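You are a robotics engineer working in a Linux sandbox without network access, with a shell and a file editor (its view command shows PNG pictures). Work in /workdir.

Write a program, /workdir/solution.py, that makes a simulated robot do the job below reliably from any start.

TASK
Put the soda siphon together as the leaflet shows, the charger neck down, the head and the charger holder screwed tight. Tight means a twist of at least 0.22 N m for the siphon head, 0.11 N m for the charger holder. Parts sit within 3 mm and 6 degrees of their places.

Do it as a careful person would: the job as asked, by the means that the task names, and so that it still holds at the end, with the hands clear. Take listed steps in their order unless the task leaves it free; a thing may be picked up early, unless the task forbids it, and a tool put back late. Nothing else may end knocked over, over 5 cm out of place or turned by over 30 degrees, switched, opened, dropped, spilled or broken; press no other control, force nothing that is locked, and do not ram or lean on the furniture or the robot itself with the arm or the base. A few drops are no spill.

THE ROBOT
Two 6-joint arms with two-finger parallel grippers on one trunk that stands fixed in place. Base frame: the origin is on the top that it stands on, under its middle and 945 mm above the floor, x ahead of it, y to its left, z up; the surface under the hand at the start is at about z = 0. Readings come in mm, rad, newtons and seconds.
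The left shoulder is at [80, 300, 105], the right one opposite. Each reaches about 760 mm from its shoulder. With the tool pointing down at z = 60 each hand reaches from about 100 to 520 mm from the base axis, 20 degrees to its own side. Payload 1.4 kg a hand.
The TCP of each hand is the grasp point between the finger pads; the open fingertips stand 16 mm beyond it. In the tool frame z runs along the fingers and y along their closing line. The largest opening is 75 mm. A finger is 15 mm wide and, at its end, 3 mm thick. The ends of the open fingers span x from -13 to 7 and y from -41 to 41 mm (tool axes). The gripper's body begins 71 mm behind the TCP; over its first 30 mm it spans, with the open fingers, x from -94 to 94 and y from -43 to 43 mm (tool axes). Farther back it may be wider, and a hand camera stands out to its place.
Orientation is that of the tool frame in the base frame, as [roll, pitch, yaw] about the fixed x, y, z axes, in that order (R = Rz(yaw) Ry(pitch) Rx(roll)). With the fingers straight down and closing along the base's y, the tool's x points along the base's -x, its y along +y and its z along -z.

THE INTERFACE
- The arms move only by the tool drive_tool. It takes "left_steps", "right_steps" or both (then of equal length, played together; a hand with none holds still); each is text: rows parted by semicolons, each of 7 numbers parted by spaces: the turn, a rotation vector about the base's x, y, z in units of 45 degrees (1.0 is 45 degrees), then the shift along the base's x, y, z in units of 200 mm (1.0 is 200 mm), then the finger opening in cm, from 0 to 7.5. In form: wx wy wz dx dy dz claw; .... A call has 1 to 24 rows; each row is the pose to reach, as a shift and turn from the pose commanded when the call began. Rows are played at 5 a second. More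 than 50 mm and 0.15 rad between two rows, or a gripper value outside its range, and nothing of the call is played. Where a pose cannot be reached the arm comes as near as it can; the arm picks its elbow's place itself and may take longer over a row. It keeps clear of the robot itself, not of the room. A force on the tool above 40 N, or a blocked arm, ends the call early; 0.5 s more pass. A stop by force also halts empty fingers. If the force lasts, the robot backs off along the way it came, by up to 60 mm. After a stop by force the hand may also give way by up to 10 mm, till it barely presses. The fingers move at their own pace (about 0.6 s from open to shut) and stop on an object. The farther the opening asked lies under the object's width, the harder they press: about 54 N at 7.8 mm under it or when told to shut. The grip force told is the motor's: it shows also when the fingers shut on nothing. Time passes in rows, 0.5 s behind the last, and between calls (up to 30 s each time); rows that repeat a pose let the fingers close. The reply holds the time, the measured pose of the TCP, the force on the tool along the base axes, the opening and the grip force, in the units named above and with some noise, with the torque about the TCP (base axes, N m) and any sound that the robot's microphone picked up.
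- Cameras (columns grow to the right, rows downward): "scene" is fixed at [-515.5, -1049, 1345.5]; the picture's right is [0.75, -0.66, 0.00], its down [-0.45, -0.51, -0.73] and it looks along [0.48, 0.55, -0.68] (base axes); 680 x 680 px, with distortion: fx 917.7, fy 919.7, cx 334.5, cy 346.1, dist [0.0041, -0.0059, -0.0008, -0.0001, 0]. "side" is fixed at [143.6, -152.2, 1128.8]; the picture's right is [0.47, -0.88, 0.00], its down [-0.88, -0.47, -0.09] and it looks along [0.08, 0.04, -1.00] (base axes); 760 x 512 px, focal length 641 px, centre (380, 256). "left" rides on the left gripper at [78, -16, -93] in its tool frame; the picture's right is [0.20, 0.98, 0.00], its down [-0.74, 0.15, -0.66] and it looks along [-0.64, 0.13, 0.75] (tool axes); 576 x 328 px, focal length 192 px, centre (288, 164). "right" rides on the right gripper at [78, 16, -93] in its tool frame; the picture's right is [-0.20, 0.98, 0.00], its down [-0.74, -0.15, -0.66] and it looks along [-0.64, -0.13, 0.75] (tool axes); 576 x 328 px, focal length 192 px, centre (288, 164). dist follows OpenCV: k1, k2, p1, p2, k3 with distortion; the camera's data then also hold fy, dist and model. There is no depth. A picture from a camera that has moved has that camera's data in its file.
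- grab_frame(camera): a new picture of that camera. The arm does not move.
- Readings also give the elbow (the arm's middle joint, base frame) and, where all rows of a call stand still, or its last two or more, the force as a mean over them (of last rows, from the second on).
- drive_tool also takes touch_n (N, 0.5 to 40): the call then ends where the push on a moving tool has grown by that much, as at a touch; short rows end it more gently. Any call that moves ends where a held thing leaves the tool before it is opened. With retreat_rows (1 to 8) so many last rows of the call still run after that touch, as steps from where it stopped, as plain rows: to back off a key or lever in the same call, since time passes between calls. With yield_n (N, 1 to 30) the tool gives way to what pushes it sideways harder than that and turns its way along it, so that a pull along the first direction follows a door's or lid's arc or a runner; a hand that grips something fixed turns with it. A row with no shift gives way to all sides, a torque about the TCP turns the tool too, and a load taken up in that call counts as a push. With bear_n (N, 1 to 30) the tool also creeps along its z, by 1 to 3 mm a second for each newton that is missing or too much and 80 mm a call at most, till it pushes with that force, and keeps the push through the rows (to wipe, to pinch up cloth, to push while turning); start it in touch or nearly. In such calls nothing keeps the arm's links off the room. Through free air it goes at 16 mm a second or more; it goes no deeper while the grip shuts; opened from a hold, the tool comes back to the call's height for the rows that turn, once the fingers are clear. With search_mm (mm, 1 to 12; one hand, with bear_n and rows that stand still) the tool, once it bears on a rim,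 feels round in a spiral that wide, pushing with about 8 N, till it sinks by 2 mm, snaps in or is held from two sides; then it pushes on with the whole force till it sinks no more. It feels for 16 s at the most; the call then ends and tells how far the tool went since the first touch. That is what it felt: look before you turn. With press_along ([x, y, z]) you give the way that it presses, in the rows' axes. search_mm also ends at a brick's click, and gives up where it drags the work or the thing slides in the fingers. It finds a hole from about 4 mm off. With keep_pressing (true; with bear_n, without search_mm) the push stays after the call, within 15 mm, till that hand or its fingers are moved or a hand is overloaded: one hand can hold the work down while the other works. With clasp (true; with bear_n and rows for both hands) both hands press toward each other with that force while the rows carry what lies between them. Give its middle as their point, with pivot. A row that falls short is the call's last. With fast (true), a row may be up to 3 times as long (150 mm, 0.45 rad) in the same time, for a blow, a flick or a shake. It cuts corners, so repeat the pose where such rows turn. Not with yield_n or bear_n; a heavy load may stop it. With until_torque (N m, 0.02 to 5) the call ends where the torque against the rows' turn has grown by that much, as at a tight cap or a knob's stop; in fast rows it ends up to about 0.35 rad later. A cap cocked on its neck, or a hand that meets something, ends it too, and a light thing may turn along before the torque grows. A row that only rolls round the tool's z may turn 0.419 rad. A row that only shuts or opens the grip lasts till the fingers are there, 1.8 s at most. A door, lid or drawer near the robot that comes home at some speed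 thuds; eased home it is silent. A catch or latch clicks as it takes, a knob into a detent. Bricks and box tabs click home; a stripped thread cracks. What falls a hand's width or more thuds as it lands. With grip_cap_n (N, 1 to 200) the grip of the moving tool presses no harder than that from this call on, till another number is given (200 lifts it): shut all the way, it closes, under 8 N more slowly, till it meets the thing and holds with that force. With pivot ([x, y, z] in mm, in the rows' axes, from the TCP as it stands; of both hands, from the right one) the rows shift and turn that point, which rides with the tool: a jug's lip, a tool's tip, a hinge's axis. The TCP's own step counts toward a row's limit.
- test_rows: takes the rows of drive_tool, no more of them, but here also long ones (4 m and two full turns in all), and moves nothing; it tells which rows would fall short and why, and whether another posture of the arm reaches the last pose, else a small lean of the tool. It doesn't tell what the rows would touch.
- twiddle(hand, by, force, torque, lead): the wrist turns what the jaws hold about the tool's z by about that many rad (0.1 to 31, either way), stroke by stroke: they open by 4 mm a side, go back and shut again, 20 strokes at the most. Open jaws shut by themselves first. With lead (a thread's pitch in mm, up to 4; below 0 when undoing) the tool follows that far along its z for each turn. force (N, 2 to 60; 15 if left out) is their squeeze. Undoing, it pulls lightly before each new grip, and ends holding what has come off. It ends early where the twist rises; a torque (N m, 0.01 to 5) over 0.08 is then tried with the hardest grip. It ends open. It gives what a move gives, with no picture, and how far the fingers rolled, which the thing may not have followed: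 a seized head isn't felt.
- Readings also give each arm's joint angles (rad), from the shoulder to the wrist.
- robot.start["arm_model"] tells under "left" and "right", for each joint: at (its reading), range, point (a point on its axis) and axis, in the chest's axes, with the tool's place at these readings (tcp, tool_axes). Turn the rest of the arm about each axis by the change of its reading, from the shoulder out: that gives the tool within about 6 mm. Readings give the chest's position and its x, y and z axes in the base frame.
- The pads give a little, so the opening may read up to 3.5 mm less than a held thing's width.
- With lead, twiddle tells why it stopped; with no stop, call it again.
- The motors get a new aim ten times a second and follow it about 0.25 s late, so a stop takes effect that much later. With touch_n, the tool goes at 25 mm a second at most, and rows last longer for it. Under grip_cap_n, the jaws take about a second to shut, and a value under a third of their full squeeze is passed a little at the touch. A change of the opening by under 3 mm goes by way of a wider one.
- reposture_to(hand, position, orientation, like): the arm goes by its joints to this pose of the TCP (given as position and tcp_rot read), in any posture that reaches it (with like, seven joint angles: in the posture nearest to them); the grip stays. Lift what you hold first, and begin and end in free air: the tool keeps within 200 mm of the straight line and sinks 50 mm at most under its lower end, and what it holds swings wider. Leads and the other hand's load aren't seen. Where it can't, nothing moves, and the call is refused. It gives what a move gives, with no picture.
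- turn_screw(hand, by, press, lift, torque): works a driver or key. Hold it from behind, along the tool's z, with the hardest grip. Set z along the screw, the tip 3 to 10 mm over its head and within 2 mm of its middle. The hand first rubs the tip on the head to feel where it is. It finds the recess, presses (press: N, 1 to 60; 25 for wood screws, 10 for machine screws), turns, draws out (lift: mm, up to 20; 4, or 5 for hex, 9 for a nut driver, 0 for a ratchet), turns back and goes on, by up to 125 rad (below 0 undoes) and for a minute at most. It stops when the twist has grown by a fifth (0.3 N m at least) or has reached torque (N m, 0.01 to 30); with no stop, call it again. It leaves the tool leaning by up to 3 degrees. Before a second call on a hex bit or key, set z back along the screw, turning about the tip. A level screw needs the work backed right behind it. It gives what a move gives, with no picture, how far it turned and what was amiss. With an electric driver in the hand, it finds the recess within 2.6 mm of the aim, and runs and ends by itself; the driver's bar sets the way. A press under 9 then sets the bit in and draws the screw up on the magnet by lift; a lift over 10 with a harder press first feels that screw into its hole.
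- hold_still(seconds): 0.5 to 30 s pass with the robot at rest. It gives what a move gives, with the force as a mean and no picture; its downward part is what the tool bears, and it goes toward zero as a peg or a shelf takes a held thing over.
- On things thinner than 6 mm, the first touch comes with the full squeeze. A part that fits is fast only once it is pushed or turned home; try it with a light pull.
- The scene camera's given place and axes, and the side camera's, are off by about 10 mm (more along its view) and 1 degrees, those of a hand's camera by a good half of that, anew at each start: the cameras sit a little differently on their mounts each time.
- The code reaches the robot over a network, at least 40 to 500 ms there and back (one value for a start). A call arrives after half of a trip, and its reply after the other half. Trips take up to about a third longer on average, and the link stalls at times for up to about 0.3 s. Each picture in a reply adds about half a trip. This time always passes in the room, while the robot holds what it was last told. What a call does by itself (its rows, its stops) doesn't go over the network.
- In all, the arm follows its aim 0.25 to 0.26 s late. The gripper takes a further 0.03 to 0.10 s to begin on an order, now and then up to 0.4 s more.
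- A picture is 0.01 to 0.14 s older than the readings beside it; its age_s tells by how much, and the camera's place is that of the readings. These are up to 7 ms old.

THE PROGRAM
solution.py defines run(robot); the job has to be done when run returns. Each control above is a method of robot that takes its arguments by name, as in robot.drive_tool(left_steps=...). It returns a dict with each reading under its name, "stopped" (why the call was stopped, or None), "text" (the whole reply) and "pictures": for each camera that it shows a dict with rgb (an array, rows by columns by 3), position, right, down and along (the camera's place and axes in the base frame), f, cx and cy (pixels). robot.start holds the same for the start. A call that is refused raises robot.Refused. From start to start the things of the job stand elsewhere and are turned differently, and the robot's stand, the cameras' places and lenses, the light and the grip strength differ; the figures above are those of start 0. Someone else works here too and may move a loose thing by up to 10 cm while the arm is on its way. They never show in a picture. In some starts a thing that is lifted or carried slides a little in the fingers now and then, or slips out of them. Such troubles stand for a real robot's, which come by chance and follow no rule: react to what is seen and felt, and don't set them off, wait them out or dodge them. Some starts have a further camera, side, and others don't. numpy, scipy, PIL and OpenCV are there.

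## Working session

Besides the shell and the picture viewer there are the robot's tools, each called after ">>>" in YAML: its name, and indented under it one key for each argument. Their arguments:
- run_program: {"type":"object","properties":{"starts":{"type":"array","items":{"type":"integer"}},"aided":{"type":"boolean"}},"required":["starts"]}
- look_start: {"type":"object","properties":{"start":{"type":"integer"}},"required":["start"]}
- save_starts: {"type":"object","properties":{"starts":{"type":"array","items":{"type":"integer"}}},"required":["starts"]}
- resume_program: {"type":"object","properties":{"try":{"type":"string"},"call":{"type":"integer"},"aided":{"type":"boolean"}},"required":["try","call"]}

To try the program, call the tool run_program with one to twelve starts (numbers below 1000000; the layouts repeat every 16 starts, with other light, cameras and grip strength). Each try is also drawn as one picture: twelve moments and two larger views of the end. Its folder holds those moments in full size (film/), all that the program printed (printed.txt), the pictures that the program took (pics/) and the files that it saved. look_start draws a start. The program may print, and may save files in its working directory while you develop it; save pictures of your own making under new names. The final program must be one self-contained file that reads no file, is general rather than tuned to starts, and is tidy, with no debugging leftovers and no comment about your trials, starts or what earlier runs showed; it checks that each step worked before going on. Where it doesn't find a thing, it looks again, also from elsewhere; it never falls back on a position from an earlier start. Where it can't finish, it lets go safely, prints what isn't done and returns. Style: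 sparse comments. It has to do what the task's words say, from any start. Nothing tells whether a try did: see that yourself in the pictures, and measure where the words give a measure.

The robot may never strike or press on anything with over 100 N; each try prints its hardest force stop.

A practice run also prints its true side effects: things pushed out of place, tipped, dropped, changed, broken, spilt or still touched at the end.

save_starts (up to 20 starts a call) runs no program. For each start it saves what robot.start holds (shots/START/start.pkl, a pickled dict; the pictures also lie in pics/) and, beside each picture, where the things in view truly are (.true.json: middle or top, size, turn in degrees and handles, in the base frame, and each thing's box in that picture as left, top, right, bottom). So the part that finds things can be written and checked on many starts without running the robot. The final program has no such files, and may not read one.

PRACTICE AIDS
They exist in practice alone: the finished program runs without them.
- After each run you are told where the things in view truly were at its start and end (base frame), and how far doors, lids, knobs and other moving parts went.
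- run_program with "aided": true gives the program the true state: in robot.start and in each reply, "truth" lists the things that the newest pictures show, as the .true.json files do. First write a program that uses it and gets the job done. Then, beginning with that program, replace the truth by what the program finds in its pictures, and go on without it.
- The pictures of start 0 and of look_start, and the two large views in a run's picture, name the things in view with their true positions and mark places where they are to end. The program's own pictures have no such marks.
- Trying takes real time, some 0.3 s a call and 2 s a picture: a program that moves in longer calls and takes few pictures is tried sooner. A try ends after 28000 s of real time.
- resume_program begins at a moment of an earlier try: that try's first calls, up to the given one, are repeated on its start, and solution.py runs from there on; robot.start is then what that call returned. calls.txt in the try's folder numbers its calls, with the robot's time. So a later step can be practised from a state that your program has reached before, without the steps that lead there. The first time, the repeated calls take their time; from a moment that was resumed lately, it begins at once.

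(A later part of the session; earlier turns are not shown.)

```bash
cd /workdir && cat src/c_world.py src/d_motion.py
```

```text
# ---------------------------------------------------------------- what is where

CAMERA_AT = np.array([77.9, -15.7, -93.1])
CAMERA_AXES = turn(rotvec([[0.2031, 0.9792, 0], [-0.7385, 0.153, -0.6567], [-0.643, 0.1334, 0.7542]]))
JOINT_OFFSET = np.array([0.9, 0.9, 0.9, 1.2, 1.8, 1.8]) * DEG
JOINT_PLAY = np.array([0.35, 0.3, 0.3, 0.5, 0.7, 0.7]) * DEG
GATE = 6
BLOCK_HALF = np.array([75.0, 30, 26])
MAST = np.c_[beads((0, 0, 110), (-165, 0, 630), 18), np.full(18, 32.0)]


class Arm:
    """`error` holds what the joint readings lack: six lasting offsets, then six of passing play.

    The soft joints have to be commanded by `lead` beyond the readings that they are to come to."""

    def __init__(self, name, side, first):
        self.name, self.side, self.slot = name, side, slice(first, first + 12)
        self.error, self.lead = np.zeros(12), np.zeros(6)
        self.eye = CAMERA_AT * [1, side, 1]
        self.lens = np.diag([side, 1, 1]) @ CAMERA_AXES @ np.diag([1, side, 1])
        self.opening = self.width = FULL_OPEN
        self.read = self.command = self.force = self.torque = None
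        self.white = self.part = self.grip = self.way_out = None
        self.calibrated = False

    @property
    def bias(self):
        return self.error[:6] + self.error[6:]

    @property
    def q(self):
        return self.read + self.bias

    @property
    def aim(self):
        return self.command - self.lead + self.bias

    @property
    def pressing(self):
        return self.force[2] > 7 or norm(self.force[:2]) > 10

    def pose(self):
        return forward(self.q, self.side)

    def balls(self):
        X, radii = arm_balls(self.q, self.side, self.width)
        return np.c_[X.reshape(-1, 3), np.resize(radii, X.size // 3)]

    def gaze(self, X):
        p, R = self.pose()
        return unit(X - p - R @ self.eye)

    def solve(self, p, R):
        return inverse(p, R, self.side, self.bias)

    def reaching(self, p, R):
        return self.solve(p, R)[0]

    def supposed_at(self, q):
        return suppose(self, read=q - self.bias)

    def correct(self, step):
        self.error += step


class Part:
    """A round part; while `arm` carries it, its pose is kept in tool axes."""

    def __init__(self, name, shape, colour=None, coloured=None, p=None):
        self.name, self.shape, self.hull = name, shape, shape
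        self.colour, self.coloured, self.shown = colour, coloured, WHOLE
        self.p, self.axis = p, UP
        self.arm = self.slot = None
        self.lost = False

    def frame(self):
        return self.arm.pose() if self.arm else (np.zeros(3), np.eye(3))

    def pose(self):
        p, R = self.frame()
        return p + R @ self.p, R @ self.axis

    def at(self, z):
        p, axis = self.pose()
        return p + z * axis

    def bounds(self):
        return self.at(self.shape.height / 2), np.hypot(self.shape.height / 2, self.shape.radius) + 1

    def gap(self, X, hull=False):
        p, axis = self.pose()
        return (self.hull if hull else self.shape).gap(norm(across(X - p, axis)), (X - p) @ axis)

    def balls(self):
        """Balls that cover the part, from its lower end up, in the frame that its pose is kept in."""
        ring, balls = level(np.arange(8) * np.pi / 4) @ (turn(swing(UP, self.axis))).T, []
        for z in np.linspace(4, self.hull.height - 4, int(self.hull.height / 13)):
            radius = self.hull.radius_at(z) + 1
            size = min(radius, z + 10, 31)
            middles = self.p + z * self.axis + (ring * (radius - size) if radius - size > 5 else np.zeros((1, 3)))
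            balls.append(np.c_[middles, np.full(len(middles), size)])
        return np.vstack(balls)

    def correct(self, step):
        if self.p is not None:
            self.p, self.axis = self.p + step[:3], turn(step[3:]) @ self.axis


class Box:
    lost = False

    def __init__(self, *half):
        self.half = np.array(half, float)
        self.p = self.R = self.slot = None

    def bounds(self):
        return self.p, norm(self.half)

    def gap(self, X, hull=False):
        d = np.abs((X - self.p) @ self.R) - self.half
        return norm(np.maximum(d, 0)) + np.minimum(d.max(-1), 0)

    def correct(self, step):
        if self.p is not None:
            self.p = self.p + across(step[:3], UP)


def carry(twist, source, target):
    """A shift and turn (6 rows) about `source`, restated about `target`."""
    return np.vstack([twist[:3] - skew(target - source) @ twist[3:], twist[3:]])


class Belief:
    """One Kalman filter over the arms' joint errors and the parts' poses."""

    def __init__(self, arms, parts):
        self.bodies = list(arms) + list(parts)
        self.P = np.diag(np.r_[JOINT_OFFSET, JOINT_PLAY, JOINT_OFFSET, JOINT_PLAY, np.zeros(6 * len(parts))] ** 2)
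        for i, part in enumerate(parts):
            part.slot = slice(24 + 6 * i, 30 + 6 * i)

    def reset(self, part, shift, lean, about=0):
        """Forget a part's past: its point at height `about` is known to `shift`, its axis to `lean`."""
        self.P[part.slot] = self.P[:, part.slot] = 0
        self.loosen(part, shift, lean, about)

    def tie(self, box, part):
        """A box's place is from now on corrected along with a part's."""
        self.P[box.slot] = self.P[part.slot]
        self.P[:, box.slot] = self.P[:, part.slot]

    def loosen(self, part, shift, lean, about=0):
        L = carry(np.diag(np.r_[np.ones(3) * shift, np.ones(3) * lean]), about * part.axis, np.zeros(3))
        self.P[part.slot, part.slot] += L @ L.T

    def wander(self, arm, travel):
        play = slice(arm.slot.start + 6, arm.slot.stop)
        keep = np.exp(-travel / 0.25)
        arm.error[6:] *= keep
        self.P[play] *= keep[:, None]
        self.P[:, play] *= keep
        self.P[play, play] += np.diag(JOINT_PLAY ** 2 * (1 - keep ** 2) + np.minimum(0.5 * travel, 0.1 * DEG) ** 2)

    def twist(self, body, X):
        """How a body moves at X with the filter's state."""
        H = np.zeros((6, len(self.P)))
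        if isinstance(body, Arm):
            H[:, body.slot] = np.tile(carry(jacobian(body.q, body.side), body.pose()[0], X), 2)
            return H
        H[:, body.slot] = carry(np.kron(np.eye(2), body.frame()[1]), body.at(0), X)
        return H + self.twist(body.arm, X) if body.arm else H

    def spread(self, a, b, X, axis=UP):
        """Covariance of two bodies' relative shift at X and their relative lean."""
        H = self.twist(a, X) - self.twist(b, X)
        H[3:] = across(H[3:].T, axis).T
        return H @ self.P @ H.T

    def doubt(self, a, b, X, axis=UP):
        C = self.spread(a, b, X, axis)
        return tuple(np.sqrt(np.linalg.eigvalsh(C[i:i + 3, i:i + 3])[-1]) for i in (0, 3))

    def update(self, H, miss, noise, gate=np.inf):
        S = np.linalg.inv(H @ self.P @ H.T + noise)
        surprise = np.sqrt(miss @ S @ miss)
        if surprise < gate:
            K = self.P @ H.T @ S
            self.P -= K @ H @ self.P
            self.P = (self.P + self.P.T) / 2
            for body in self.bodies:
                body.correct((K @ miss)[body.slot])
        return surprise

    def observe(self, arm, part, sight, eye, gate):
        ray, reach = unit(sight.pivot - eye), norm(sight.pivot - eye)
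        along, sideways = np.outer(ray, ray), np.eye(3) - np.outer(ray, ray)
        noise = np.linalg.inv(sight.info + np.diag([1e-5] * 3 + [1.0] * 3))
        miss = noise @ (sight.info + sight.prior) @ np.r_[sight.shift, rotvec(sight.R)]
        noise[:3, :3] += (0.0015 * reach) ** 2 * sideways + (0.4 / sight.girth * reach) ** 2 * along
        noise[3:, 3:] += (0.25 * DEG) ** 2 * along + (1.0 * DEG) ** 2 * sideways
        return self.update(self.twist(part, sight.pivot) - self.twist(arm, sight.pivot), miss, noise, gate)


class World:
    def __init__(self):
        self.left, self.right = self.arms = Arm('left', 1, 0), Arm('right', -1, 12)
        self.bottle, self.sleeve, self.riser, self.head, self.charger, self.holder = self.parts = (
            Part('bottle', BOTTLE, ((-0.45, 0, 0.02), (0.45, 0.08, 0.08)), (25, 130)),
            Part('measuring sleeve', SLEEVE, ((0, -0.02, -0.02), (0.5, 0.08, 0.08)), (8, 48)),
            Part('riser tube', RISER, ((-0.6, -0.5, -0.5), (0.6, 0.22, 0.18)), (162, 169)),
            Part('siphon head', HEAD, ((-1.25, 0, -0.03), (0.5, 0.1, 0.1)), (6, 36)),
            Part('charger', CHARGER, ((-0.7, 0.22, 0.7), (0.6, 0.13, 0.22)), (26, 58)),
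            Part('charger holder', HOLDER, ((-0.8, 0.95, 0.03), (0.6, 0.3, 0.15)), (10, 54)))
        self.head.hull = HEAD_WITH_LEVER
        self.block, self.leaflet = self.boxes = Box(*BLOCK_HALF), Box(157, 218, 46)
        self.belief = Belief(self.arms, self.parts + self.boxes)
        self.stands = [Part('stand', Shape([(r, 0), (r, 100)]), p=np.array(p, float))
                       for r, p in ((52, ARM_BASE), (52, ARM_BASE * [1, -1, 1]), (54, (0, 0, 0)))]
        self.readings = None

    def other(self, arm):
        return self.right if arm is self.left else self.left

    def solids(self, *but):
        return [s for s in (*self.parts, *self.boxes, *self.stands) if s.p is not None and s not in but]

    def blockers(self, *but):
        return [s for s in self.solids(*but) if not s.lost]

    def note(self, reply):
        self.readings = {name: value for name, value in reply.items() if name != 'pictures'}
        for arm in self.arms:
            read = np.array(reply[arm.name + '_joint angles'], float)[[0, 1, 3, 4, 5, 6]]
            if arm.read is not None:
                self.belief.wander(arm, np.maximum(np.abs(read - arm.read) - 0.001, 0))
            arm.read, arm.width = read, reply[arm.name + '_gripper_width']
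            arm.force, arm.torque = (np.array(reply[arm.name + key], float) for key in ('_force', '_ft_torque'))

    def hand_view(self, arm, picture):
        """A hand's picture. The camera's seat on the hand is settled by how it sees the open fingers."""
        view = View(picture)
        view.eye, view.R = arm.eye, arm.lens
        if not arm.calibrated and arm.width > FULL_OPEN - 1:
            sight = find_fingers(view)
            if sight.quality > 0.5:
                arm.eye, arm.lens, arm.calibrated = arm.eye - sight.R.T @ sight.shift, arm.lens @ sight.R, True
            view = View(picture)
            view.eye, view.R = arm.eye, arm.lens
        for piece in finger_corners(arm.width) + [HOUSING]:
            view.cover(piece)
        self.aim(arm, view)
        return view

    def aim(self, arm, view, part=None):
        """Give a hand's picture its camera's present place, and tell it what stands in the way."""
        p, R = arm.pose()
        view.eye, view.R, view.white = p + R @ arm.eye, arm.lens @ R.T, arm.white
        view.balls = np.vstack([self.other(arm).balls(), arm.balls()[:2 * UPPER_BALLS], MAST])
        view.solids = self.blockers(part)

    def sight(self, arm, view, part):
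        self.aim(arm, view, part)
        p, axis = part.pose()
        doubt, lean = self.belief.doubt(part, arm, part.at(np.clip(part.shown, 0, part.shape.height).mean()), axis)
        return find_round(view, part.shape, p, axis, doubt + 1.5, lean + 1.0 * DEG, part.shown)

    def see(self, arm, view, part, stricter=0):
        """Look for a part where it is believed to be; if it is there, learn from it."""
        sight = self.sight(arm, view, part)
        sure = part.arm or part is self.bottle and sight.count > 60
        good = sight.quality > (0.38 if sure else 0.44) + stricter and sight.count >= 20
        return good and self.belief.observe(arm, part, sight, view.eye, GATE) < GATE

    def unsettle(self, part, shift, lean):
        """Allow that a part has slid between the jaws, or else over the counter."""
        if part.arm:
            self.belief.loosen(part, shift * np.array([1, 0.1, 1]), lean * np.array([0.1, 1, 0.1]), -part.p @ part.axis)
        else:
            self.belief.loosen(part, shift * np.array([1, 1, 0.1]), lean * np.array([0.1, 0.1, 1]), part.shape.height / 2)

    def follow(self, arm, view, part):
        """Like `see`, but the part may have slid a little."""
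        if self.see(arm, view, part):
            return True
        kept = self.belief.P.copy()
        self.unsettle(part, 6, 8 * DEG)
        seen = self.see(arm, view, part, 0.1)
        if not seen:
            self.belief.P = kept
        return seen


# ---------------------------------------------------------------- moving about

ROW_SHIFT, ROW_TURN, MOST_ROWS = 36.0, 0.12, 24
CEILING = 205.0


def strides(p, R):
    """Shift and turn between the poses that follow each other along the last pose axis."""
    cos = (dot(R[..., 1:, :, :], R[..., :-1, :, :]).sum(-1) - 1) / 2
    return norm(np.diff(p, axis=-2)), np.arccos(np.clip(cos, -1, 1))


class Rig(World):
    def __init__(self, robot):
        super().__init__()
        self.robot, self.random = robot, np.random.default_rng(0)
        self.note(robot.start)
        for arm in self.arms:
            arm.command = arm.read

    def picture(self, arm):
        return self.robot.grab_frame(camera=arm.name)['pictures'][arm.name]

    def look(self, arm, *parts):
        """Take a picture by hand and tell, for each part asked, whether it is seen about where it should be."""
        view = self.hand_view(arm, self.picture(arm))
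        return [self.follow(arm, view, part) for part in parts]

    def drive(self, arm, commands, openings, **options):
        """One call of the robot; tells whether all its rows were played."""
        (p0, R0), (p, R) = forward(arm.command, arm.side), forward(commands, arm.side)
        table = np.c_[rotvec(R @ R0.T) / (45 * DEG), (p - p0) / 200, np.array(openings) / 10]
        steps = '; '.join(' '.join(f'{x:.5f}' for x in row) for row in table)
        try:
            reply = self.robot.drive_tool(**{arm.name + '_steps': steps}, **options)
        except self.robot.Refused as refusal:
            raise Trouble(f'a move of the {arm.name} arm was refused: {refusal}') from None
        self.note(reply)
        short = reply['stopped'] or 'out of reach' in reply['text']
        if reply['stopped']:
            arm.lead = np.zeros(6)
        arm.command = arm.read + arm.lead if short else commands[-1]
        for hand in self.arms:
            if hand.part and hand.opening == 0 and hand.width < hand.grip.width - 7:
                raise Trouble(f'the {self.lose(hand).name} slipped out of the {hand.name} hand')
        if reply['stopped']:
            raise Trouble(reply['stopped'])
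        return not short

    def play(self, arm, path, keep=0.8, openings=None, **options):
        """Drive through joint angles. The arm rests short of its aim; all but `keep` of that is made up later."""
        path = np.asarray(path) - arm.bias
        commands = np.clip(path + arm.lead, JOINT_LOW, JOINT_HIGH)
        openings = np.full(len(path), arm.opening) if openings is None else np.array(openings, float)
        arm.opening = openings[-1]
        calls = np.array_split(np.arange(len(path)), -(-len(path) // MOST_ROWS))
        if all(self.drive(arm, commands[rows], openings[rows], **options) for rows in calls) and keep < 1:
            arm.lead = arm.command - arm.read - keep * np.clip(path[-1] - arm.read, -DEG, DEG)

    def ease(self, arm):
        """Take the command back to where the arm is, so that it presses on nothing and nothing springs."""
        rows = min(int(np.abs(arm.command - arm.read).max() / (1.5 * DEG)) + 1, MOST_ROWS)
        arm.lead = np.zeros(6)
        self.drive(arm, beads(arm.command, arm.read, rows + 1)[1:], [arm.opening] * rows)

    def glide(self, arm, p, R=None, step=ROW_SHIFT, about=None, **options):
        """Go toward a pose as far as the arm reaches; the point `about` (else the TCP) goes straight."""
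        p0, R0 = arm.pose()
        R = R0 if R is None else R
        lever = np.zeros(3) if about is None else R0.T @ (about - p0)
        w = rotvec(R @ R0.T)
        n = int(max((norm(p - p0) + norm(lever) * norm(w) / 2) / step, norm(w) / ROW_TURN)) + 1
        t = np.arange(1, n + 1)[:, None] / n
        Rs = turn(t * w) @ R0
        q, room = arm.solve((p0 + R0 @ lever) * (1 - t) + (p + R @ lever) * t - Rs @ lever, Rs)
        within = np.minimum.accumulate(room) > -0.12
        if within.any():
            self.play(arm, q[within], **options)

    def nudge(self, arm, shift, **options):
        self.glide(arm, arm.pose()[0] + shift, **options)

    def jaws(self, arm, opening, **options):
        self.play(arm, [arm.aim] * 2, 1, [opening] * 2, **options)

    def settle(self, arm, p, R, about=None, within=0.35):
        """Glide to a pose and repeat that until the readings agree, or the hand meets something."""
        lever = np.zeros(3) if about is None else arm.pose()[1].T @ (about - arm.pose()[0])
        for _ in range(4):
            self.glide(arm, p, R, 8, about, keep=0.35)
            if arm.pressing:
                return self.ease(arm)
            at, turned = arm.pose()
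            about = at + turned @ lever
            if norm((about - p - R @ lever) * [1, 1, 0.3]) < within:
                return

    def attach(self, arm, part):
        """The jaws have shut on a part and so centred it."""
        p, R = arm.pose()
        z = -arm.grip.p @ arm.grip.axis
        held, part.axis = R.T @ (part.at(z) - p) * [1, 0, 1], unit(R.T @ part.axis * [1, 0, 1])
        part.p, part.arm, arm.part = held - z * part.axis, arm, part
        self.belief.reset(part, np.array([1.5, 0.5, 1.5]), np.array([1, 2, 1]) * DEG, z)

    def detach(self, arm):
        part = arm.part
        part.p, part.axis = part.pose()
        part.arm = arm.part = None
        self.belief.reset(part, 4, 3 * DEG, part.shape.height / 2)
        return part

    def lose(self, arm):
        """What a hand held has fallen: onto the bottle if it was over it, else onto the counter."""
        part, arm.lead = self.detach(arm), np.zeros(6)
        over = part is not self.bottle and norm(across(part.p - self.bottle.p, UP)) < 25
        part.p, part.lost = np.r_[part.p[:2], min(part.p[2], self.bottle.hull.height - 25) * over], True
        return part

    def gaps(self, arm, q, opening=None, load=None, touching=()):
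        """For each pose and each ball of the arm, the distance to the nearest thing.

        The hand may meet what is in `touching`, and its fingers may then come down to the counter."""
        X, radii = arm_balls(q, arm.side, arm.width if opening is None else opening, load)
        floor = X[..., 2] - 4
        floor[..., BODY_BALLS:] += 26 if touching else 14
        gap = np.minimum(ball_gap(X, np.vstack([self.other(arm).balls(), MAST])), floor)
        gap = np.minimum(gap, np.minimum(670 - X[..., 0], 720 - np.abs(X[..., 1])))
        for solid in self.solids(arm.part):
            middle, size = solid.bounds()
            near = norm(X - middle) - radii < size + 70
            near[..., :UPPER_BALLS] &= solid is not self.stands[arm is self.right]
            near[..., LINK_BALLS:] &= solid not in touching
            gap[near] = np.minimum(gap[near], solid.gap(X[near], hull=True))
        own = norm(X[..., LINK_BALLS:, None, :] - X[..., None, :UPPER_BALLS:2, :]).min(-1) - 46
        gap[..., LINK_BALLS:] = np.minimum(gap[..., LINK_BALLS:], own)
        return gap - radii

    def route(self, arm, goal):
        """Joint angles of a short way that keeps well clear: above loose things, but with the bottle upright and low."""
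        load, start, heavy = arm.part.balls() if arm.part else None, arm.q, arm.part is self.bottle
        ends, end_gaps = arm_balls(np.array([start, goal]), arm.side, arm.width, load)[0], self.gaps(
            arm, np.array([start, goal]), load=load)

        def through(vias, n):
            stops = np.concatenate([[[start]] * len(vias), vias, [[goal]] * len(vias)], 1)
            legs = np.linspace(stops[:, :-1], stops[:, 1:], n, endpoint=False, axis=2).reshape(len(vias), -1, 6)
            q = np.concatenate([legs, stops[:, -1:]], 1)
            p, R = forward(q, arm.side)
            if heavy:
                R = turn(swing(R @ arm.part.axis, UP)) @ R
            exact, room = arm.solve(p, R)
            return exact if heavy else q, p, R, room

        def spare(q, wanted):
            """The gap beyond the wanted one, of which less is asked near a tight start or goal."""
            away = norm(arm_balls(q, arm.side, arm.width, load)[0][..., None, :, :] - ends)
            need = np.minimum(wanted, (end_gaps - 3 + wanted / 80 * away).min(-2))
            return (self.gaps(arm, q, load=load) - need).min(-1)

        def cost(vias):
            q, p, R, room = through(vias, 7)
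            shift, swung = strides(p, R)
            lowest = p[..., 2] + (-20 if load is None else np.minimum(R[..., 2, :] @ arm.part.p, -20))
            price = 1 + (np.abs(lowest - 35) if heavy else np.maximum(CEILING - lowest, 0)) / 40
            price += 50 * (room < 0.02) + 1000 * np.maximum(-room, 0) + (np.minimum(spare(q, 40), 0) / -9) ** 3
            return ((shift + 120 * swung) * (price[:, 1:] + price[:, :-1])).sum(1)

        size = min(np.abs(goal - start).max(), 0.5)
        for attempt in range(5):
            best = beads(start, goal, 4)[1:3]
            for spread in np.geomspace(0.5 * size + 0.2 * attempt, 0.08 * size + 0.01, 5 + 4 * attempt):
                noise = spread * self.random.normal(size=(32, 1, 6)) + spread * self.random.normal(size=(32, 2, 6)) / 2
                vias = np.clip(best + noise * (np.arange(32) > 0)[:, None, None], JOINT_LOW, JOINT_HIGH)
                best = vias[cost(vias).argmin()]
            q, p, R, room = (x[0] for x in through(best[None], 60))
            if spare(q, 14).min() >= 0 and room.min() > min(0, room[0], room[-1]) - 0.03:
                shift, swung = strides(p, R)
                pace = np.maximum(shift / ROW_SHIFT, swung / ROW_TURN) * (2 if heavy else 1)
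                along = np.r_[0, np.cumsum(pace)]
                marks = np.linspace(0, along[-1], int(along[-1]) + 2)[1:]
                return np.stack([np.interp(marks, along, angle) for angle in q.T], 1)
        raise Trouble(f'no clear way for the {arm.name} arm')

    def travel(self, arm, goal, opening=None):
        if opening is not None:
            arm.opening = opening
        if np.abs(goal - arm.q).max() < 3 * DEG and (arm.part or abs(arm.opening - arm.width) < 3):
            return
        for _ in range(3):
            with suppose(arm, width=max(arm.width, arm.opening)):
                path = self.route(arm, goal)
            self.play(arm, path)
            if norm(forward(goal, arm.side)[0] - arm.pose()[0]) < 30:
                return
        raise Trouble(f'the {arm.name} arm does not get through')

    def viewpoint(self, arm, X, reaches, dips, merit, *targets):
        """Joint angles from which the hand's camera has X in plain view; `merit` rates the line of sight."""
        azimuth, reach, dip, off = grid(span(np.pi, 10 * DEG), reaches, np.array(dips) * DEG, [0, 9 * DEG, 18 * DEG]).T
        ray = level(azimuth) * np.cos(dip)[:, None] - UP * np.sin(dip)[:, None]
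        eye, R = X - ray * reach[:, None], slanted(level(azimuth), 49 * DEG - dip + off)
        q, room = arm.solve(eye - R @ arm.eye, R)
        ok = np.flatnonzero(room > 0.06)
        gap = self.gaps(arm, q[ok], FULL_OPEN).min(-1)
        ok, gap = ok[gap > 15], gap[gap > 15]
        if not len(ok):
            raise Trouble(f'the {arm.name} hand finds no place to look from')
        blockers = np.vstack([self.other(arm).balls(), MAST]), self.blockers(*targets)
        seen = sum(in_sight(eye[ok], X + dz * UP + 0 * eye[ok], *blockers) for dz in (-12, 0, 12))
        score = seen - (np.maximum(45 - gap, 0) / 20) ** 2 - reach[ok] / 100 - 0.1 * norm(q[ok] - arm.q) - off[ok]
        return q[ok[(score + 2 * np.minimum(room[ok], 0.2) + merit(ray[ok])).argmax()]]

    def rise(self, arm):
        p, R = arm.pose()
        self.glide(arm, np.r_[p[:2], max(p[2], 215)], slanted(unit(across(-R[:, 0], UP)), 25 * DEG))

    def withdraw(self, arm):
        """Open the jaws and take the fingers away from what they are round."""
        if arm.way_out is not None:
            if arm.opening == 0:
                with suppress(Trouble):
                    self.ease(arm)
            for _ in range(2):
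                if arm.opening < arm.grip.opening or arm.width < arm.grip.opening - 5:
                    with suppress(Trouble):
                        self.jaws(arm, arm.grip.opening)
            way_out, arm.way_out = arm.way_out, None
            self.nudge(arm, arm.pose()[1] @ way_out, step=18)

    def parked(self, arm):
        return arm.reaching(np.array([280.0, 330 * arm.side, 300]), slanted(level(0.0), 45 * DEG))

    def park(self, *arms):
        for arm in arms:
            self.withdraw(arm)
        for arm in arms[:-1]:
            with suppress(Trouble):
                self.travel(arm, self.parked(arm), FULL_OPEN)
        for arm in arms[::-1]:
            self.travel(arm, self.parked(arm), FULL_OPEN)
```

```bash
cd /workdir && cat src/e_search.py src/f_handle.py
```

```text
# ---------------------------------------------------------------- finding things

TOUR = np.array([[5, -15, 94, 82, 116, 87], [38, -7, 86, 79, 88, -6], [70, -1, 82, 80, 70, 59],
                 [77, -6, 87, 81, 96, -86], [84, -3, 100, 76, 139, -109], [30, -39, 120, 82, 120, -110]]) * DEG
COUNTER = grid(np.arange(0, 450, 15.0), np.arange(-400, 450, 15.0), [0.0])
FRINGES = np.array([(x, side * y, 0.0) for x, y in ((40, 140), (480, 170), (260, 500)) for side in (1, -1)])
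HOLE_PITCH = 50
BLOCK_TOP = np.array([(1, 1, 2), (-1, 1, 2), (-1, -1, 2), (1, -1, 2)]) * BLOCK_HALF
BOARD = np.array([(-95.0, 210, 1), (-95, -210, 1), (53, -210, 267), (53, 210, 267)])


def on_counter(X):
    return (X[:, 0] > -70) & (X[:, 0] < 620) & (np.abs(X[:, 1]) < 650)


def unlike(rays, earlier):
    """How far lines of sight differ from those used earlier."""
    return 2 * np.minimum(norm(rays[:, None] - np.array(earlier)).min(1), 1) if earlier else 0


@dataclass
class Shot:
    arm: Arm
    readings: dict
    picture: dict
    sights: dict


class Finder(Rig):
    def rests(self, part, fallen):
        """The poses that a part may rest in over the origin: foot, axis and the heights that show."""
        sunk = {self.riser: 6, self.charger: 36}.get(part)
        rests = [(sunk * UP, UP, (2 * BLOCK_HALF[2] + 1 - sunk, 999)) if sunk else (0 * UP, UP, WHOLE)]
        if fallen:
            azimuths = np.linspace(0, 2 * np.pi, int(min(part.shape.height / 2.4, 60)), endpoint=False)
            rests += [(*part.shape.lying(a), WHOLE) for a in azimuths]
            if part is self.sleeve:
                rests.append((part.shape.height * UP, -UP, WHOLE))
            if part is self.charger:
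                rests += [(rests[0][0], unit(UP + 0.35 * ahead), rests[0][2]) for ahead in level(np.arange(8) * np.pi / 4)]
        return rests

    def shoot(self, arm, parts, fallen, within=on_counter):
        shot = Shot(arm, self.readings, self.picture(arm), {})
        view = self.hand_view(arm, shot.picture)
        bare = view.visible(COUNTER, COUNTER)[0]
        if len(bare) > 100 or len(bare) and arm.white is None:
            arm.white = view.white = np.median(view.read(view.rgb, view.pixels(bare)), 0)
        for part in parts:
            shot.sights[part] = [] if view.white is None else scan(view, part, self.rests(part, fallen), within)
        return shot

    def tour(self, parts, fallen):
        """Let both hands look over the whole counter."""
        shots = []
        for arm in self.arms:
            for q in TOUR[self.gaps(arm, TOUR).min(-1) > 15]:
                self.travel(arm, q)
                shots.append(self.shoot(arm, parts, fallen))
            self.park(arm)
        return shots

    def replay(self, shots):
        now = self.readings
        for i, shot in enumerate(shots):
            self.note(shot.readings)
            yield i, shot.arm, self.hand_view(shot.arm, shot.picture)
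        self.note(now)

    def agree(self, shots, part):
        """Put a part where its sightings agree best; returns the numbers of the shots that bear that out."""
        found = [(i, s) for i, shot in enumerate(shots) for s in shot.sights[part] if s.merit > 0.3]
        if not found:
            return []
        number, merit, reach, foot, axis = map(np.array, zip(*((i, s.merit, s.reach, *s.rest[:2]) for i, s in found)))
        middle = foot + axis * np.mean(part.coloured)
        apart = norm(middle[:, None] - middle) / (0.13 * np.hypot(reach[:, None], reach))
        weight = np.exp(-apart ** 2 - (norm(axis[:, None] - axis) / 0.4) ** 2) * (merit - 0.3)
        support = np.array([(weight * (number == i)).max(1) for i in range(len(shots))]).T
        best = support.sum(1).argmax()
        if support[best].sum() < 0.3:
            return []
        weight = weight[best] / reach ** 2
        part.p, part.axis, part.shown = found[weight.argmax()][1].rest
        part.p = part.p + across(weight @ middle / weight.sum() - part.at(np.mean(part.coloured)), UP)
        self.rest(part, 20)
        return np.flatnonzero(support[best] > 0.03)

    def rest(self, part, doubt):
        """A part has come to rest on the counter or in the block, within `doubt` of where it is believed to be."""
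        lying, lever = abs(part.axis[2]) < 0.5, part is self.head
        lean = 8 if lying and lever else 4 if part.shown != WHOLE else 1.5 if lying or part is self.sleeve else 0.3
        shift = np.array([doubt, doubt, 3 if lying and lever else 0.5])
        self.belief.reset(part, shift, np.array([lean, lean, 10]) * DEG, np.mean(part.coloured) * lying)

    def find(self, shots, parts):
        """Find parts in shots, and measure them anew in the shots that show them; returns those still missing."""
        showing = {part: self.agree(shots, part) for part in parts}
        seen = set()
        for i, arm, view in self.replay(shots):
            seen |= {part for part in parts if i in showing[part] and self.see(arm, view, part)}
        for part in parts:
            part.lost = part not in seen
            if part.lost:
                part.p = None
        return [part for part in parts if part.lost]

    def fit_frame(self, shots, corners, places, steps):
        """The place (x, y, turn) of a rectangle: the best of those given, then of others round it."""
        for slack in (3, 1):
            score = sum(frame_score(view, corners, places, slack) for _, _, view in self.replay(shots))
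            best = places[score.argmax()]
            places = best + grid(*(span(1.5 * step, step / 4) for step in steps))
        return best

    def find_block(self, shots, part):
        x, y, offset, yaw = grid([-5, 0, 5], [-5, 0, 5], [0, HOLE_PITCH], span(np.pi, 4 * DEG)).T
        places = np.c_[part.p[:2] + np.c_[x, y] + offset[:, None] * level(yaw)[:, :2], yaw]
        x, y, yaw = self.fit_frame(shots, BLOCK_TOP, places, (4, 4, 3 * DEG))
        self.block.p, self.block.R = np.array([x, y, BLOCK_HALF[2]]), turn(yaw * UP)
        self.belief.tie(self.block, part)

    def find_leaflet(self, shots):
        places = grid(np.arange(380, 700, 16.0), span(500, 16), span(28 * DEG, 4 * DEG))
        x, y, yaw = self.fit_frame(shots, BOARD, places, (16, 16, 4 * DEG))
        self.leaflet.R = turn(yaw * UP) @ basis(unit(BOARD[3] - BOARD[0]), [0, -1, 0])
        self.leaflet.p = np.array([x, y, 0]) + turn(yaw * UP) @ BOARD.mean(0) + 40 * self.leaflet.R[:, 2]
        self.belief.tie(self.leaflet, self.bottle)

    def survey(self):
        for arm in self.arms:
            if arm.name in self.robot.start['pictures']:
                self.hand_view(arm, self.robot.start['pictures'][arm.name])
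            self.rise(arm)
        for arm in self.arms:
            self.travel(arm, TOUR[0], FULL_OPEN)
        shots = self.tour(self.parts, False)
        self.find(shots, self.parts)
        self.find_leaflet(shots)
        if not (self.riser.lost and self.charger.lost):
            self.find_block(shots, self.charger if self.riser.lost else self.riser)

    def peer(self, part, shots, spot):
        """Add shots of a spot on the counter, pausing after each hand's."""
        spot, rays = across(spot, UP), []
        for arm in sorted(self.arms, key=lambda a: -a.side * spot[1]):
            before = len(shots)
            for _ in range(2):
                with suppress(Trouble):
                    q = self.viewpoint(arm, spot + 20 * UP, [290, 340], [38, 50, 62, 74],
                                       lambda ray: unlike(ray, rays) - ray[:, 2])
                    self.travel(arm, q, FULL_OPEN)
                    shots.append(self.shoot(arm, [part], True, lambda X: norm(X - spot) < 280))
                    rays.append(arm.gaze(spot))
            if len(shots) > before:
                self.park(arm)
                yield

    def search(self, part, shots):
        """Add shots, pausing now and then: of a part's last place, the whole counter and its fringes."""
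        followed = []

        def follow_up():
            clues = [s for shot in shots for s in shot.sights[part]
                     if s.merit > 0.4 and all(norm(s.pivot - spot) > 50 for spot in followed)]
            if clues:
                followed.append(max(clues, key=lambda s: s.merit).pivot)
                yield from self.peer(part, shots, followed[-1])

        if part.p is not None and part is not self.bottle:
            yield from self.peer(part, shots, part.at(part.shape.height / 2))
            yield from follow_up()
        shots += self.tour([part], True)
        yield
        yield from follow_up()
        for spot in FRINGES if part is not self.bottle else ():
            yield from self.peer(part, shots, spot)
            yield from follow_up()

    def locate(self, part):
        shots = []
        if all(self.find(shots, [part]) for _ in self.search(part, shots)):
            raise Trouble(f'the {part.name} is nowhere to be seen')
        if part.shown != WHOLE and (self.block.p is None or self.block.gap(part.at(8)) > -8):
            self.find_block(shots, part)
# ---------------------------------------------------------------- picking up and putting down

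SPINS = np.arange(48) * 7.5 * DEG
GOOD = 0.6

Stance = namedtuple('Stance', 'merit R')
Move = namedtuple('Move', 'merit arm grip')


@dataclass(eq=False)
class Grip:
    """A part's pose in tool axes, its width there, the grip's force, and how much less good it is than others."""
    p: np.ndarray
    axis: np.ndarray
    width: float
    force: float
    cost: float

    @classmethod
    def on(cls, shape, force, z, tilt, short=0, cost=0):
        """At height z, the fingers `tilt` degrees off the part's axis and `short` of it."""
        axis = -np.array([np.sin(tilt * DEG), 0, np.cos(tilt * DEG)])
        width = 2 * shape.radius_at(min(z, shape.height - 3))
        return cls(short * unit(across(UP, axis)) - z * axis, axis, width, force, cost)

    @property
    def opening(self):
        return min(self.width + 28, FULL_OPEN)

    @property
    def z(self):
        return -self.p @ self.axis


def grips(shape, force, *places):
    return [Grip.on(shape, force, *place, cost=0.04 * i) for i, place in enumerate(places)]


GRIPS = {
    'bottle': grips(BOTTLE, 200, (183, 35), (181, 50, 2), (178, 65, 2), (115, 90, 4), (130, 70), (120, -90)),
    'measuring sleeve': grips(SLEEVE, 15, (57, 35), (57, 50, 2), (61, 42), (55, 65, 5), (55, 78, 5), (55, 90, 5),
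                              (55, -90, 5), (30, 90, 4), (14, -105, 4), (14, 90, 4)),
    'riser tube': grips(RISER, 20, (166, 55), (166, 65, 4), (165, 78, 6), (165, 90, 6), (165, -90, 6)),
    'siphon head': grips(HEAD, 40, (66.5, 42, 3), (65, 55, 3), (68, 25, 2), (61, 75, 3), (58, 90, 2), (58, -90, 2)),
    'charger': grips(CHARGER, 15, (54, 35), (52, 50), (50, 70, 8), (50, 90, 8), (45, -90, 8)),
    'charger holder': grips(HOLDER, 30, (52, 55), (54, 40), (56, 25), (48, 70, 3), (45, 90, 3), (40, -90, 3))}


def onto(held, p, axis, R):
    """The tool pose nearest to the axes R that has what it holds at (p, axis)."""
    R = turn(swing(R @ held.axis, axis)) @ R
    return p - R @ held.p, R


def way_out(R):
    return unit(UP / 2 - R[..., 2])


def best_move(takes, puts):
    """The arm and grip that suit both ends of a move best."""
    moves = [Move(min(take.merit, puts[key].merit) + 0.05 * (take.merit + puts[key].merit) - key[1].cost, *key)
             for key, take in takes.items() if key in puts and min(take.merit, puts[key].merit) > 0]
    return max(moves, key=lambda move: move.merit, default=Move(-1, None, None))


class Handler(Finder):
    def __init__(self, robot):
        super().__init__(robot)
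        self.setbacks = Counter()

    def stance(self, arm, grip, p, axis, lifts, touching):
        """The best tool axes for having a part at (p, axis), coming from behind and rising by `lifts`."""
        sideways = np.cross(UP, axis) if abs(axis[2]) < 0.9 else [0, 1, 0]
        R = turn(SPINS[:, None] * axis) @ basis(axis, sideways) @ basis(grip.axis, [0, 1, 0]).T
        tcp = p - R @ grip.p
        q, room = arm.solve(np.array([tcp + d * way_out(R) for d in (0, 30, 65)] + [tcp + h * UP for h in lifts]), R)
        room, lowest = room.min(0), tcp[:, 2] + (R[:, 2] @ np.vstack(finger_corners(grip.opening)).T).min(1)
        ok = np.flatnonzero((room > 0.02) & (lowest > 1.5))
        if not len(ok):
            return Stance(-1, None)
        gap, room = self.gaps(arm, q[:, ok], grip.opening, touching=touching).min((0, 2)), room[ok]
        merit = np.minimum(np.minimum((gap + 2) / 17, room / 0.15), 1)
        stretch = max(norm(p[:2] - ARM_BASE[:2] * [1, arm.side]) - 450, 0)
        merit *= 1 + 0.005 * np.minimum(gap, 40) + 0.4 * np.minimum(room, 0.4) - 0.04 * np.abs(q[0, ok, 5]) - stretch / 900
        return Stance(merit.max(), R[ok[merit.argmax()]])

    def stances(self, keys, p, axis, lifts, touching):
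        return {(arm, grip): self.stance(arm, grip, p, axis, lifts, touching) for arm, grip in keys}

    def ways_to_hold(self, part):
        capped = part is self.bottle and part.shape.height > 205
        return [(arm, grip) for arm in self.arms for grip in GRIPS[part.name] if not (capped and grip.z > 150)]

    def on_bottle(self, part):
        if part is self.bottle or part.p is None or self.bottle.p is None:
            return False
        return norm(across(part.at(0) - self.bottle.p, UP)) < 25 and part.at(part.shape.height)[2] > 150

    def lift(self, part):
        """How far a part has to rise to be free."""
        if self.on_bottle(part):
            return max(self.bottle.hull.height + 20 - part.at(0)[2], 1)
        return 40 + 0.7 * max(part.shown[0], 0)

    def takes(self, part, gone=()):
        touching = [part, *gone, self.bottle] if self.on_bottle(part) else [part, *gone]
        takes = self.stances(self.ways_to_hold(part), *part.pose(), [self.lift(part)], touching)
        return {key: Stance(merit * 0.6 ** self.setbacks[key], R) for key, (merit, R) in takes.items()}

    def approach(self, arm, part, grip, R):
        """Bring the open fingers round a part, looking on the way."""
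        p, R = onto(grip, *part.pose(), R)
        self.travel(arm, arm.reaching(p + 65 * way_out(R), R), grip.opening)
        self.unsettle(part, 4, 3 * DEG)
        for stage, back in enumerate((22, 0, 0, 0, 0, 0)):
            if not self.look(arm, part)[0] and not self.look(arm, part)[0]:
                part.lost = True
                raise Trouble(f'the {part.name} is not where it was')
            p, R = onto(grip, *part.pose(), R)
            if stage > 1 and norm((p - arm.pose()[0]) * [1, 1, 0.8]) < stage:
                return
            arm.grip, arm.way_out = grip, R.T @ way_out(R) * 50
            self.settle(arm, p + back * way_out(R), R, within=1.5 if back else 0.7)
            self.unsettle(part, 0.7, 0.5 * DEG)
        self.setbacks[arm, grip] += 1
        raise Trouble(f'the {arm.name} hand does not get round the {part.name}')

    def shut(self, arm, part):
        for _ in range(2):
            self.jaws(arm, 0, grip_cap_n=arm.grip.force)
            if abs(arm.width - arm.grip.width + 1.5) < 3:
                return
        self.setbacks[arm, arm.grip] += 0.5
        part.lost = True
        raise Trouble(f'the {arm.name} hand has not got the {part.name}')

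    def pick(self, arm, part, grip, R):
        self.approach(arm, part, grip, R)
        self.shut(arm, part)
        lift = self.lift(part)
        self.attach(arm, part)
        self.look(arm, part)
        p, R = arm.pose()
        self.glide(arm, p + lift * UP, R, step=10)
        if arm.pose()[0][2] < p[2] + lift - 6:
            self.glide(arm, p + lift * UP, R, step=10, keep=0.2)
        part.shown = WHOLE
        self.unsettle(part, 1, 2 * DEG)
        self.look(arm, part)

    def held(self, arm):
        return replace(arm.grip, p=arm.part.p, axis=arm.part.axis)

    def let_go(self, arm):
        part = self.detach(arm)
        self.withdraw(arm)
        return part

    def put_down(self, arm, p, axis):
        part = arm.part
        merit, R = self.stance(arm, self.held(arm), p + 2 * UP, axis, [35], [part])
        if merit <= 0:
            raise Trouble(f'the {part.name} cannot be put down there')
        self.travel(arm, arm.reaching(*onto(part, p + 35 * UP, axis, R)))
        for height in (12, -3 * axis[2]):
            self.unsettle(part, 1.5, 2 * DEG)
            self.look(arm, part)
            self.settle(arm, *onto(part, p + height * UP, axis, arm.pose()[1]), within=1)
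        self.let_go(arm)
        part.p, part.axis = np.r_[part.p[:2], p[2]], axis
        self.rest(part, 4)
        part.lost = not self.look(arm, part)[0]
        if part.lost:
            raise Trouble(f'the {part.name} did not stay where it was put')

    def free_rests(self, part, spots):
        """Poses on the counter, clear of all else, that a part may be put down in, with what speaks against each."""
        rests = [(0 * UP, UP, 0)] if part not in (self.riser, self.charger) else []
        if part is not self.bottle:
            rests += [(*part.shape.lying(a), 0.3 if part is self.head else 0.05) for a in np.arange(8) * np.pi / 4]
        for spot in spots:
            for foot, axis, cost in rests:
                with suppose(part, p=spot + foot, axis=axis):
                    balls = part.balls()
                if min((solid.gap(balls[:, :3], hull=True) - balls[:, 3]).min() for solid in self.solids(part)) > 20:
                    yield spot + foot, axis, cost

    def detour(self, part, takes, puts):
        """A move to a place on the counter from which the part is better to take: merit, move and pose."""
        spots = grid(np.arange(170, 400, 45.0), span(180, 45), [0])
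        spots = spots[np.argsort(norm(spots - [280, 0, 0]) + 0.3 * norm(spots - part.at(0)))]
        first_keys, second_keys = ([key for key in ends if ends[key].merit > 0] for ends in (takes, puts))
        best = -1, None, None
        for tried, (p, axis, cost) in enumerate(self.free_rests(part, spots) if second_keys else ()):
            first = best_move(takes, self.stances(first_keys, p, axis, [35], [part]))
            if first.merit - cost > best[0]:
                second = best_move(self.stances(second_keys, p, axis, [40], [part]), puts)
                merit = min(first.merit, max(second.merit, 0.3)) - cost
                best = max(best, (merit, first, (p, axis)), key=lambda b: b[0])
            if best[0] > 1 - 0.005 * tried:
                break
        return best

    def fetch(self, part, puts):
        """Pick a part up so that it can go to the stances `puts`; if need be, put it down elsewhere first."""
        for detours in range(3):
            takes = self.takes(part)
            move = best_move(takes, puts)
            merit, first, pose = self.detour(part, takes, puts) if move.merit < GOOD and detours < 2 else (-1, None, None)
            if first is None or move.merit > max(merit - 0.4, 0):
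                break
            self.pick(first.arm, part, first.grip, takes[first.arm, first.grip].R)
            self.put_down(first.arm, *pose)
            self.park(first.arm)
        if move.arm is None:
            raise Trouble(f'neither hand can take the {part.name} to its place')
        self.pick(move.arm, part, move.grip, takes[move.arm, move.grip].R)
        return move.arm

    def empty_hands(self):
        """Put down on the counter what a hand still holds, and park both."""
        for arm in self.arms:
            if arm.part:
                part, held = arm.part, self.held(arm)
                with suppress(Trouble):
                    self.park(self.other(arm))
                if self.on_bottle(part):
                    self.nudge(arm, self.lift(part) * UP, step=10)
                spots = grid(np.arange(130, 430, 40.0), span(400, 40), [0])
                for p, axis, _ in self.free_rests(part, spots[np.argsort(norm(spots - part.at(0)))]):
                    if self.stance(arm, held, p + 2 * UP, axis, [35], [part]).merit > GOOD:
                        self.put_down(arm, p, axis)
                        break
                else:
                    raise Trouble(f'there is no place to put the {part.name} down')
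        self.park(*self.arms)
```

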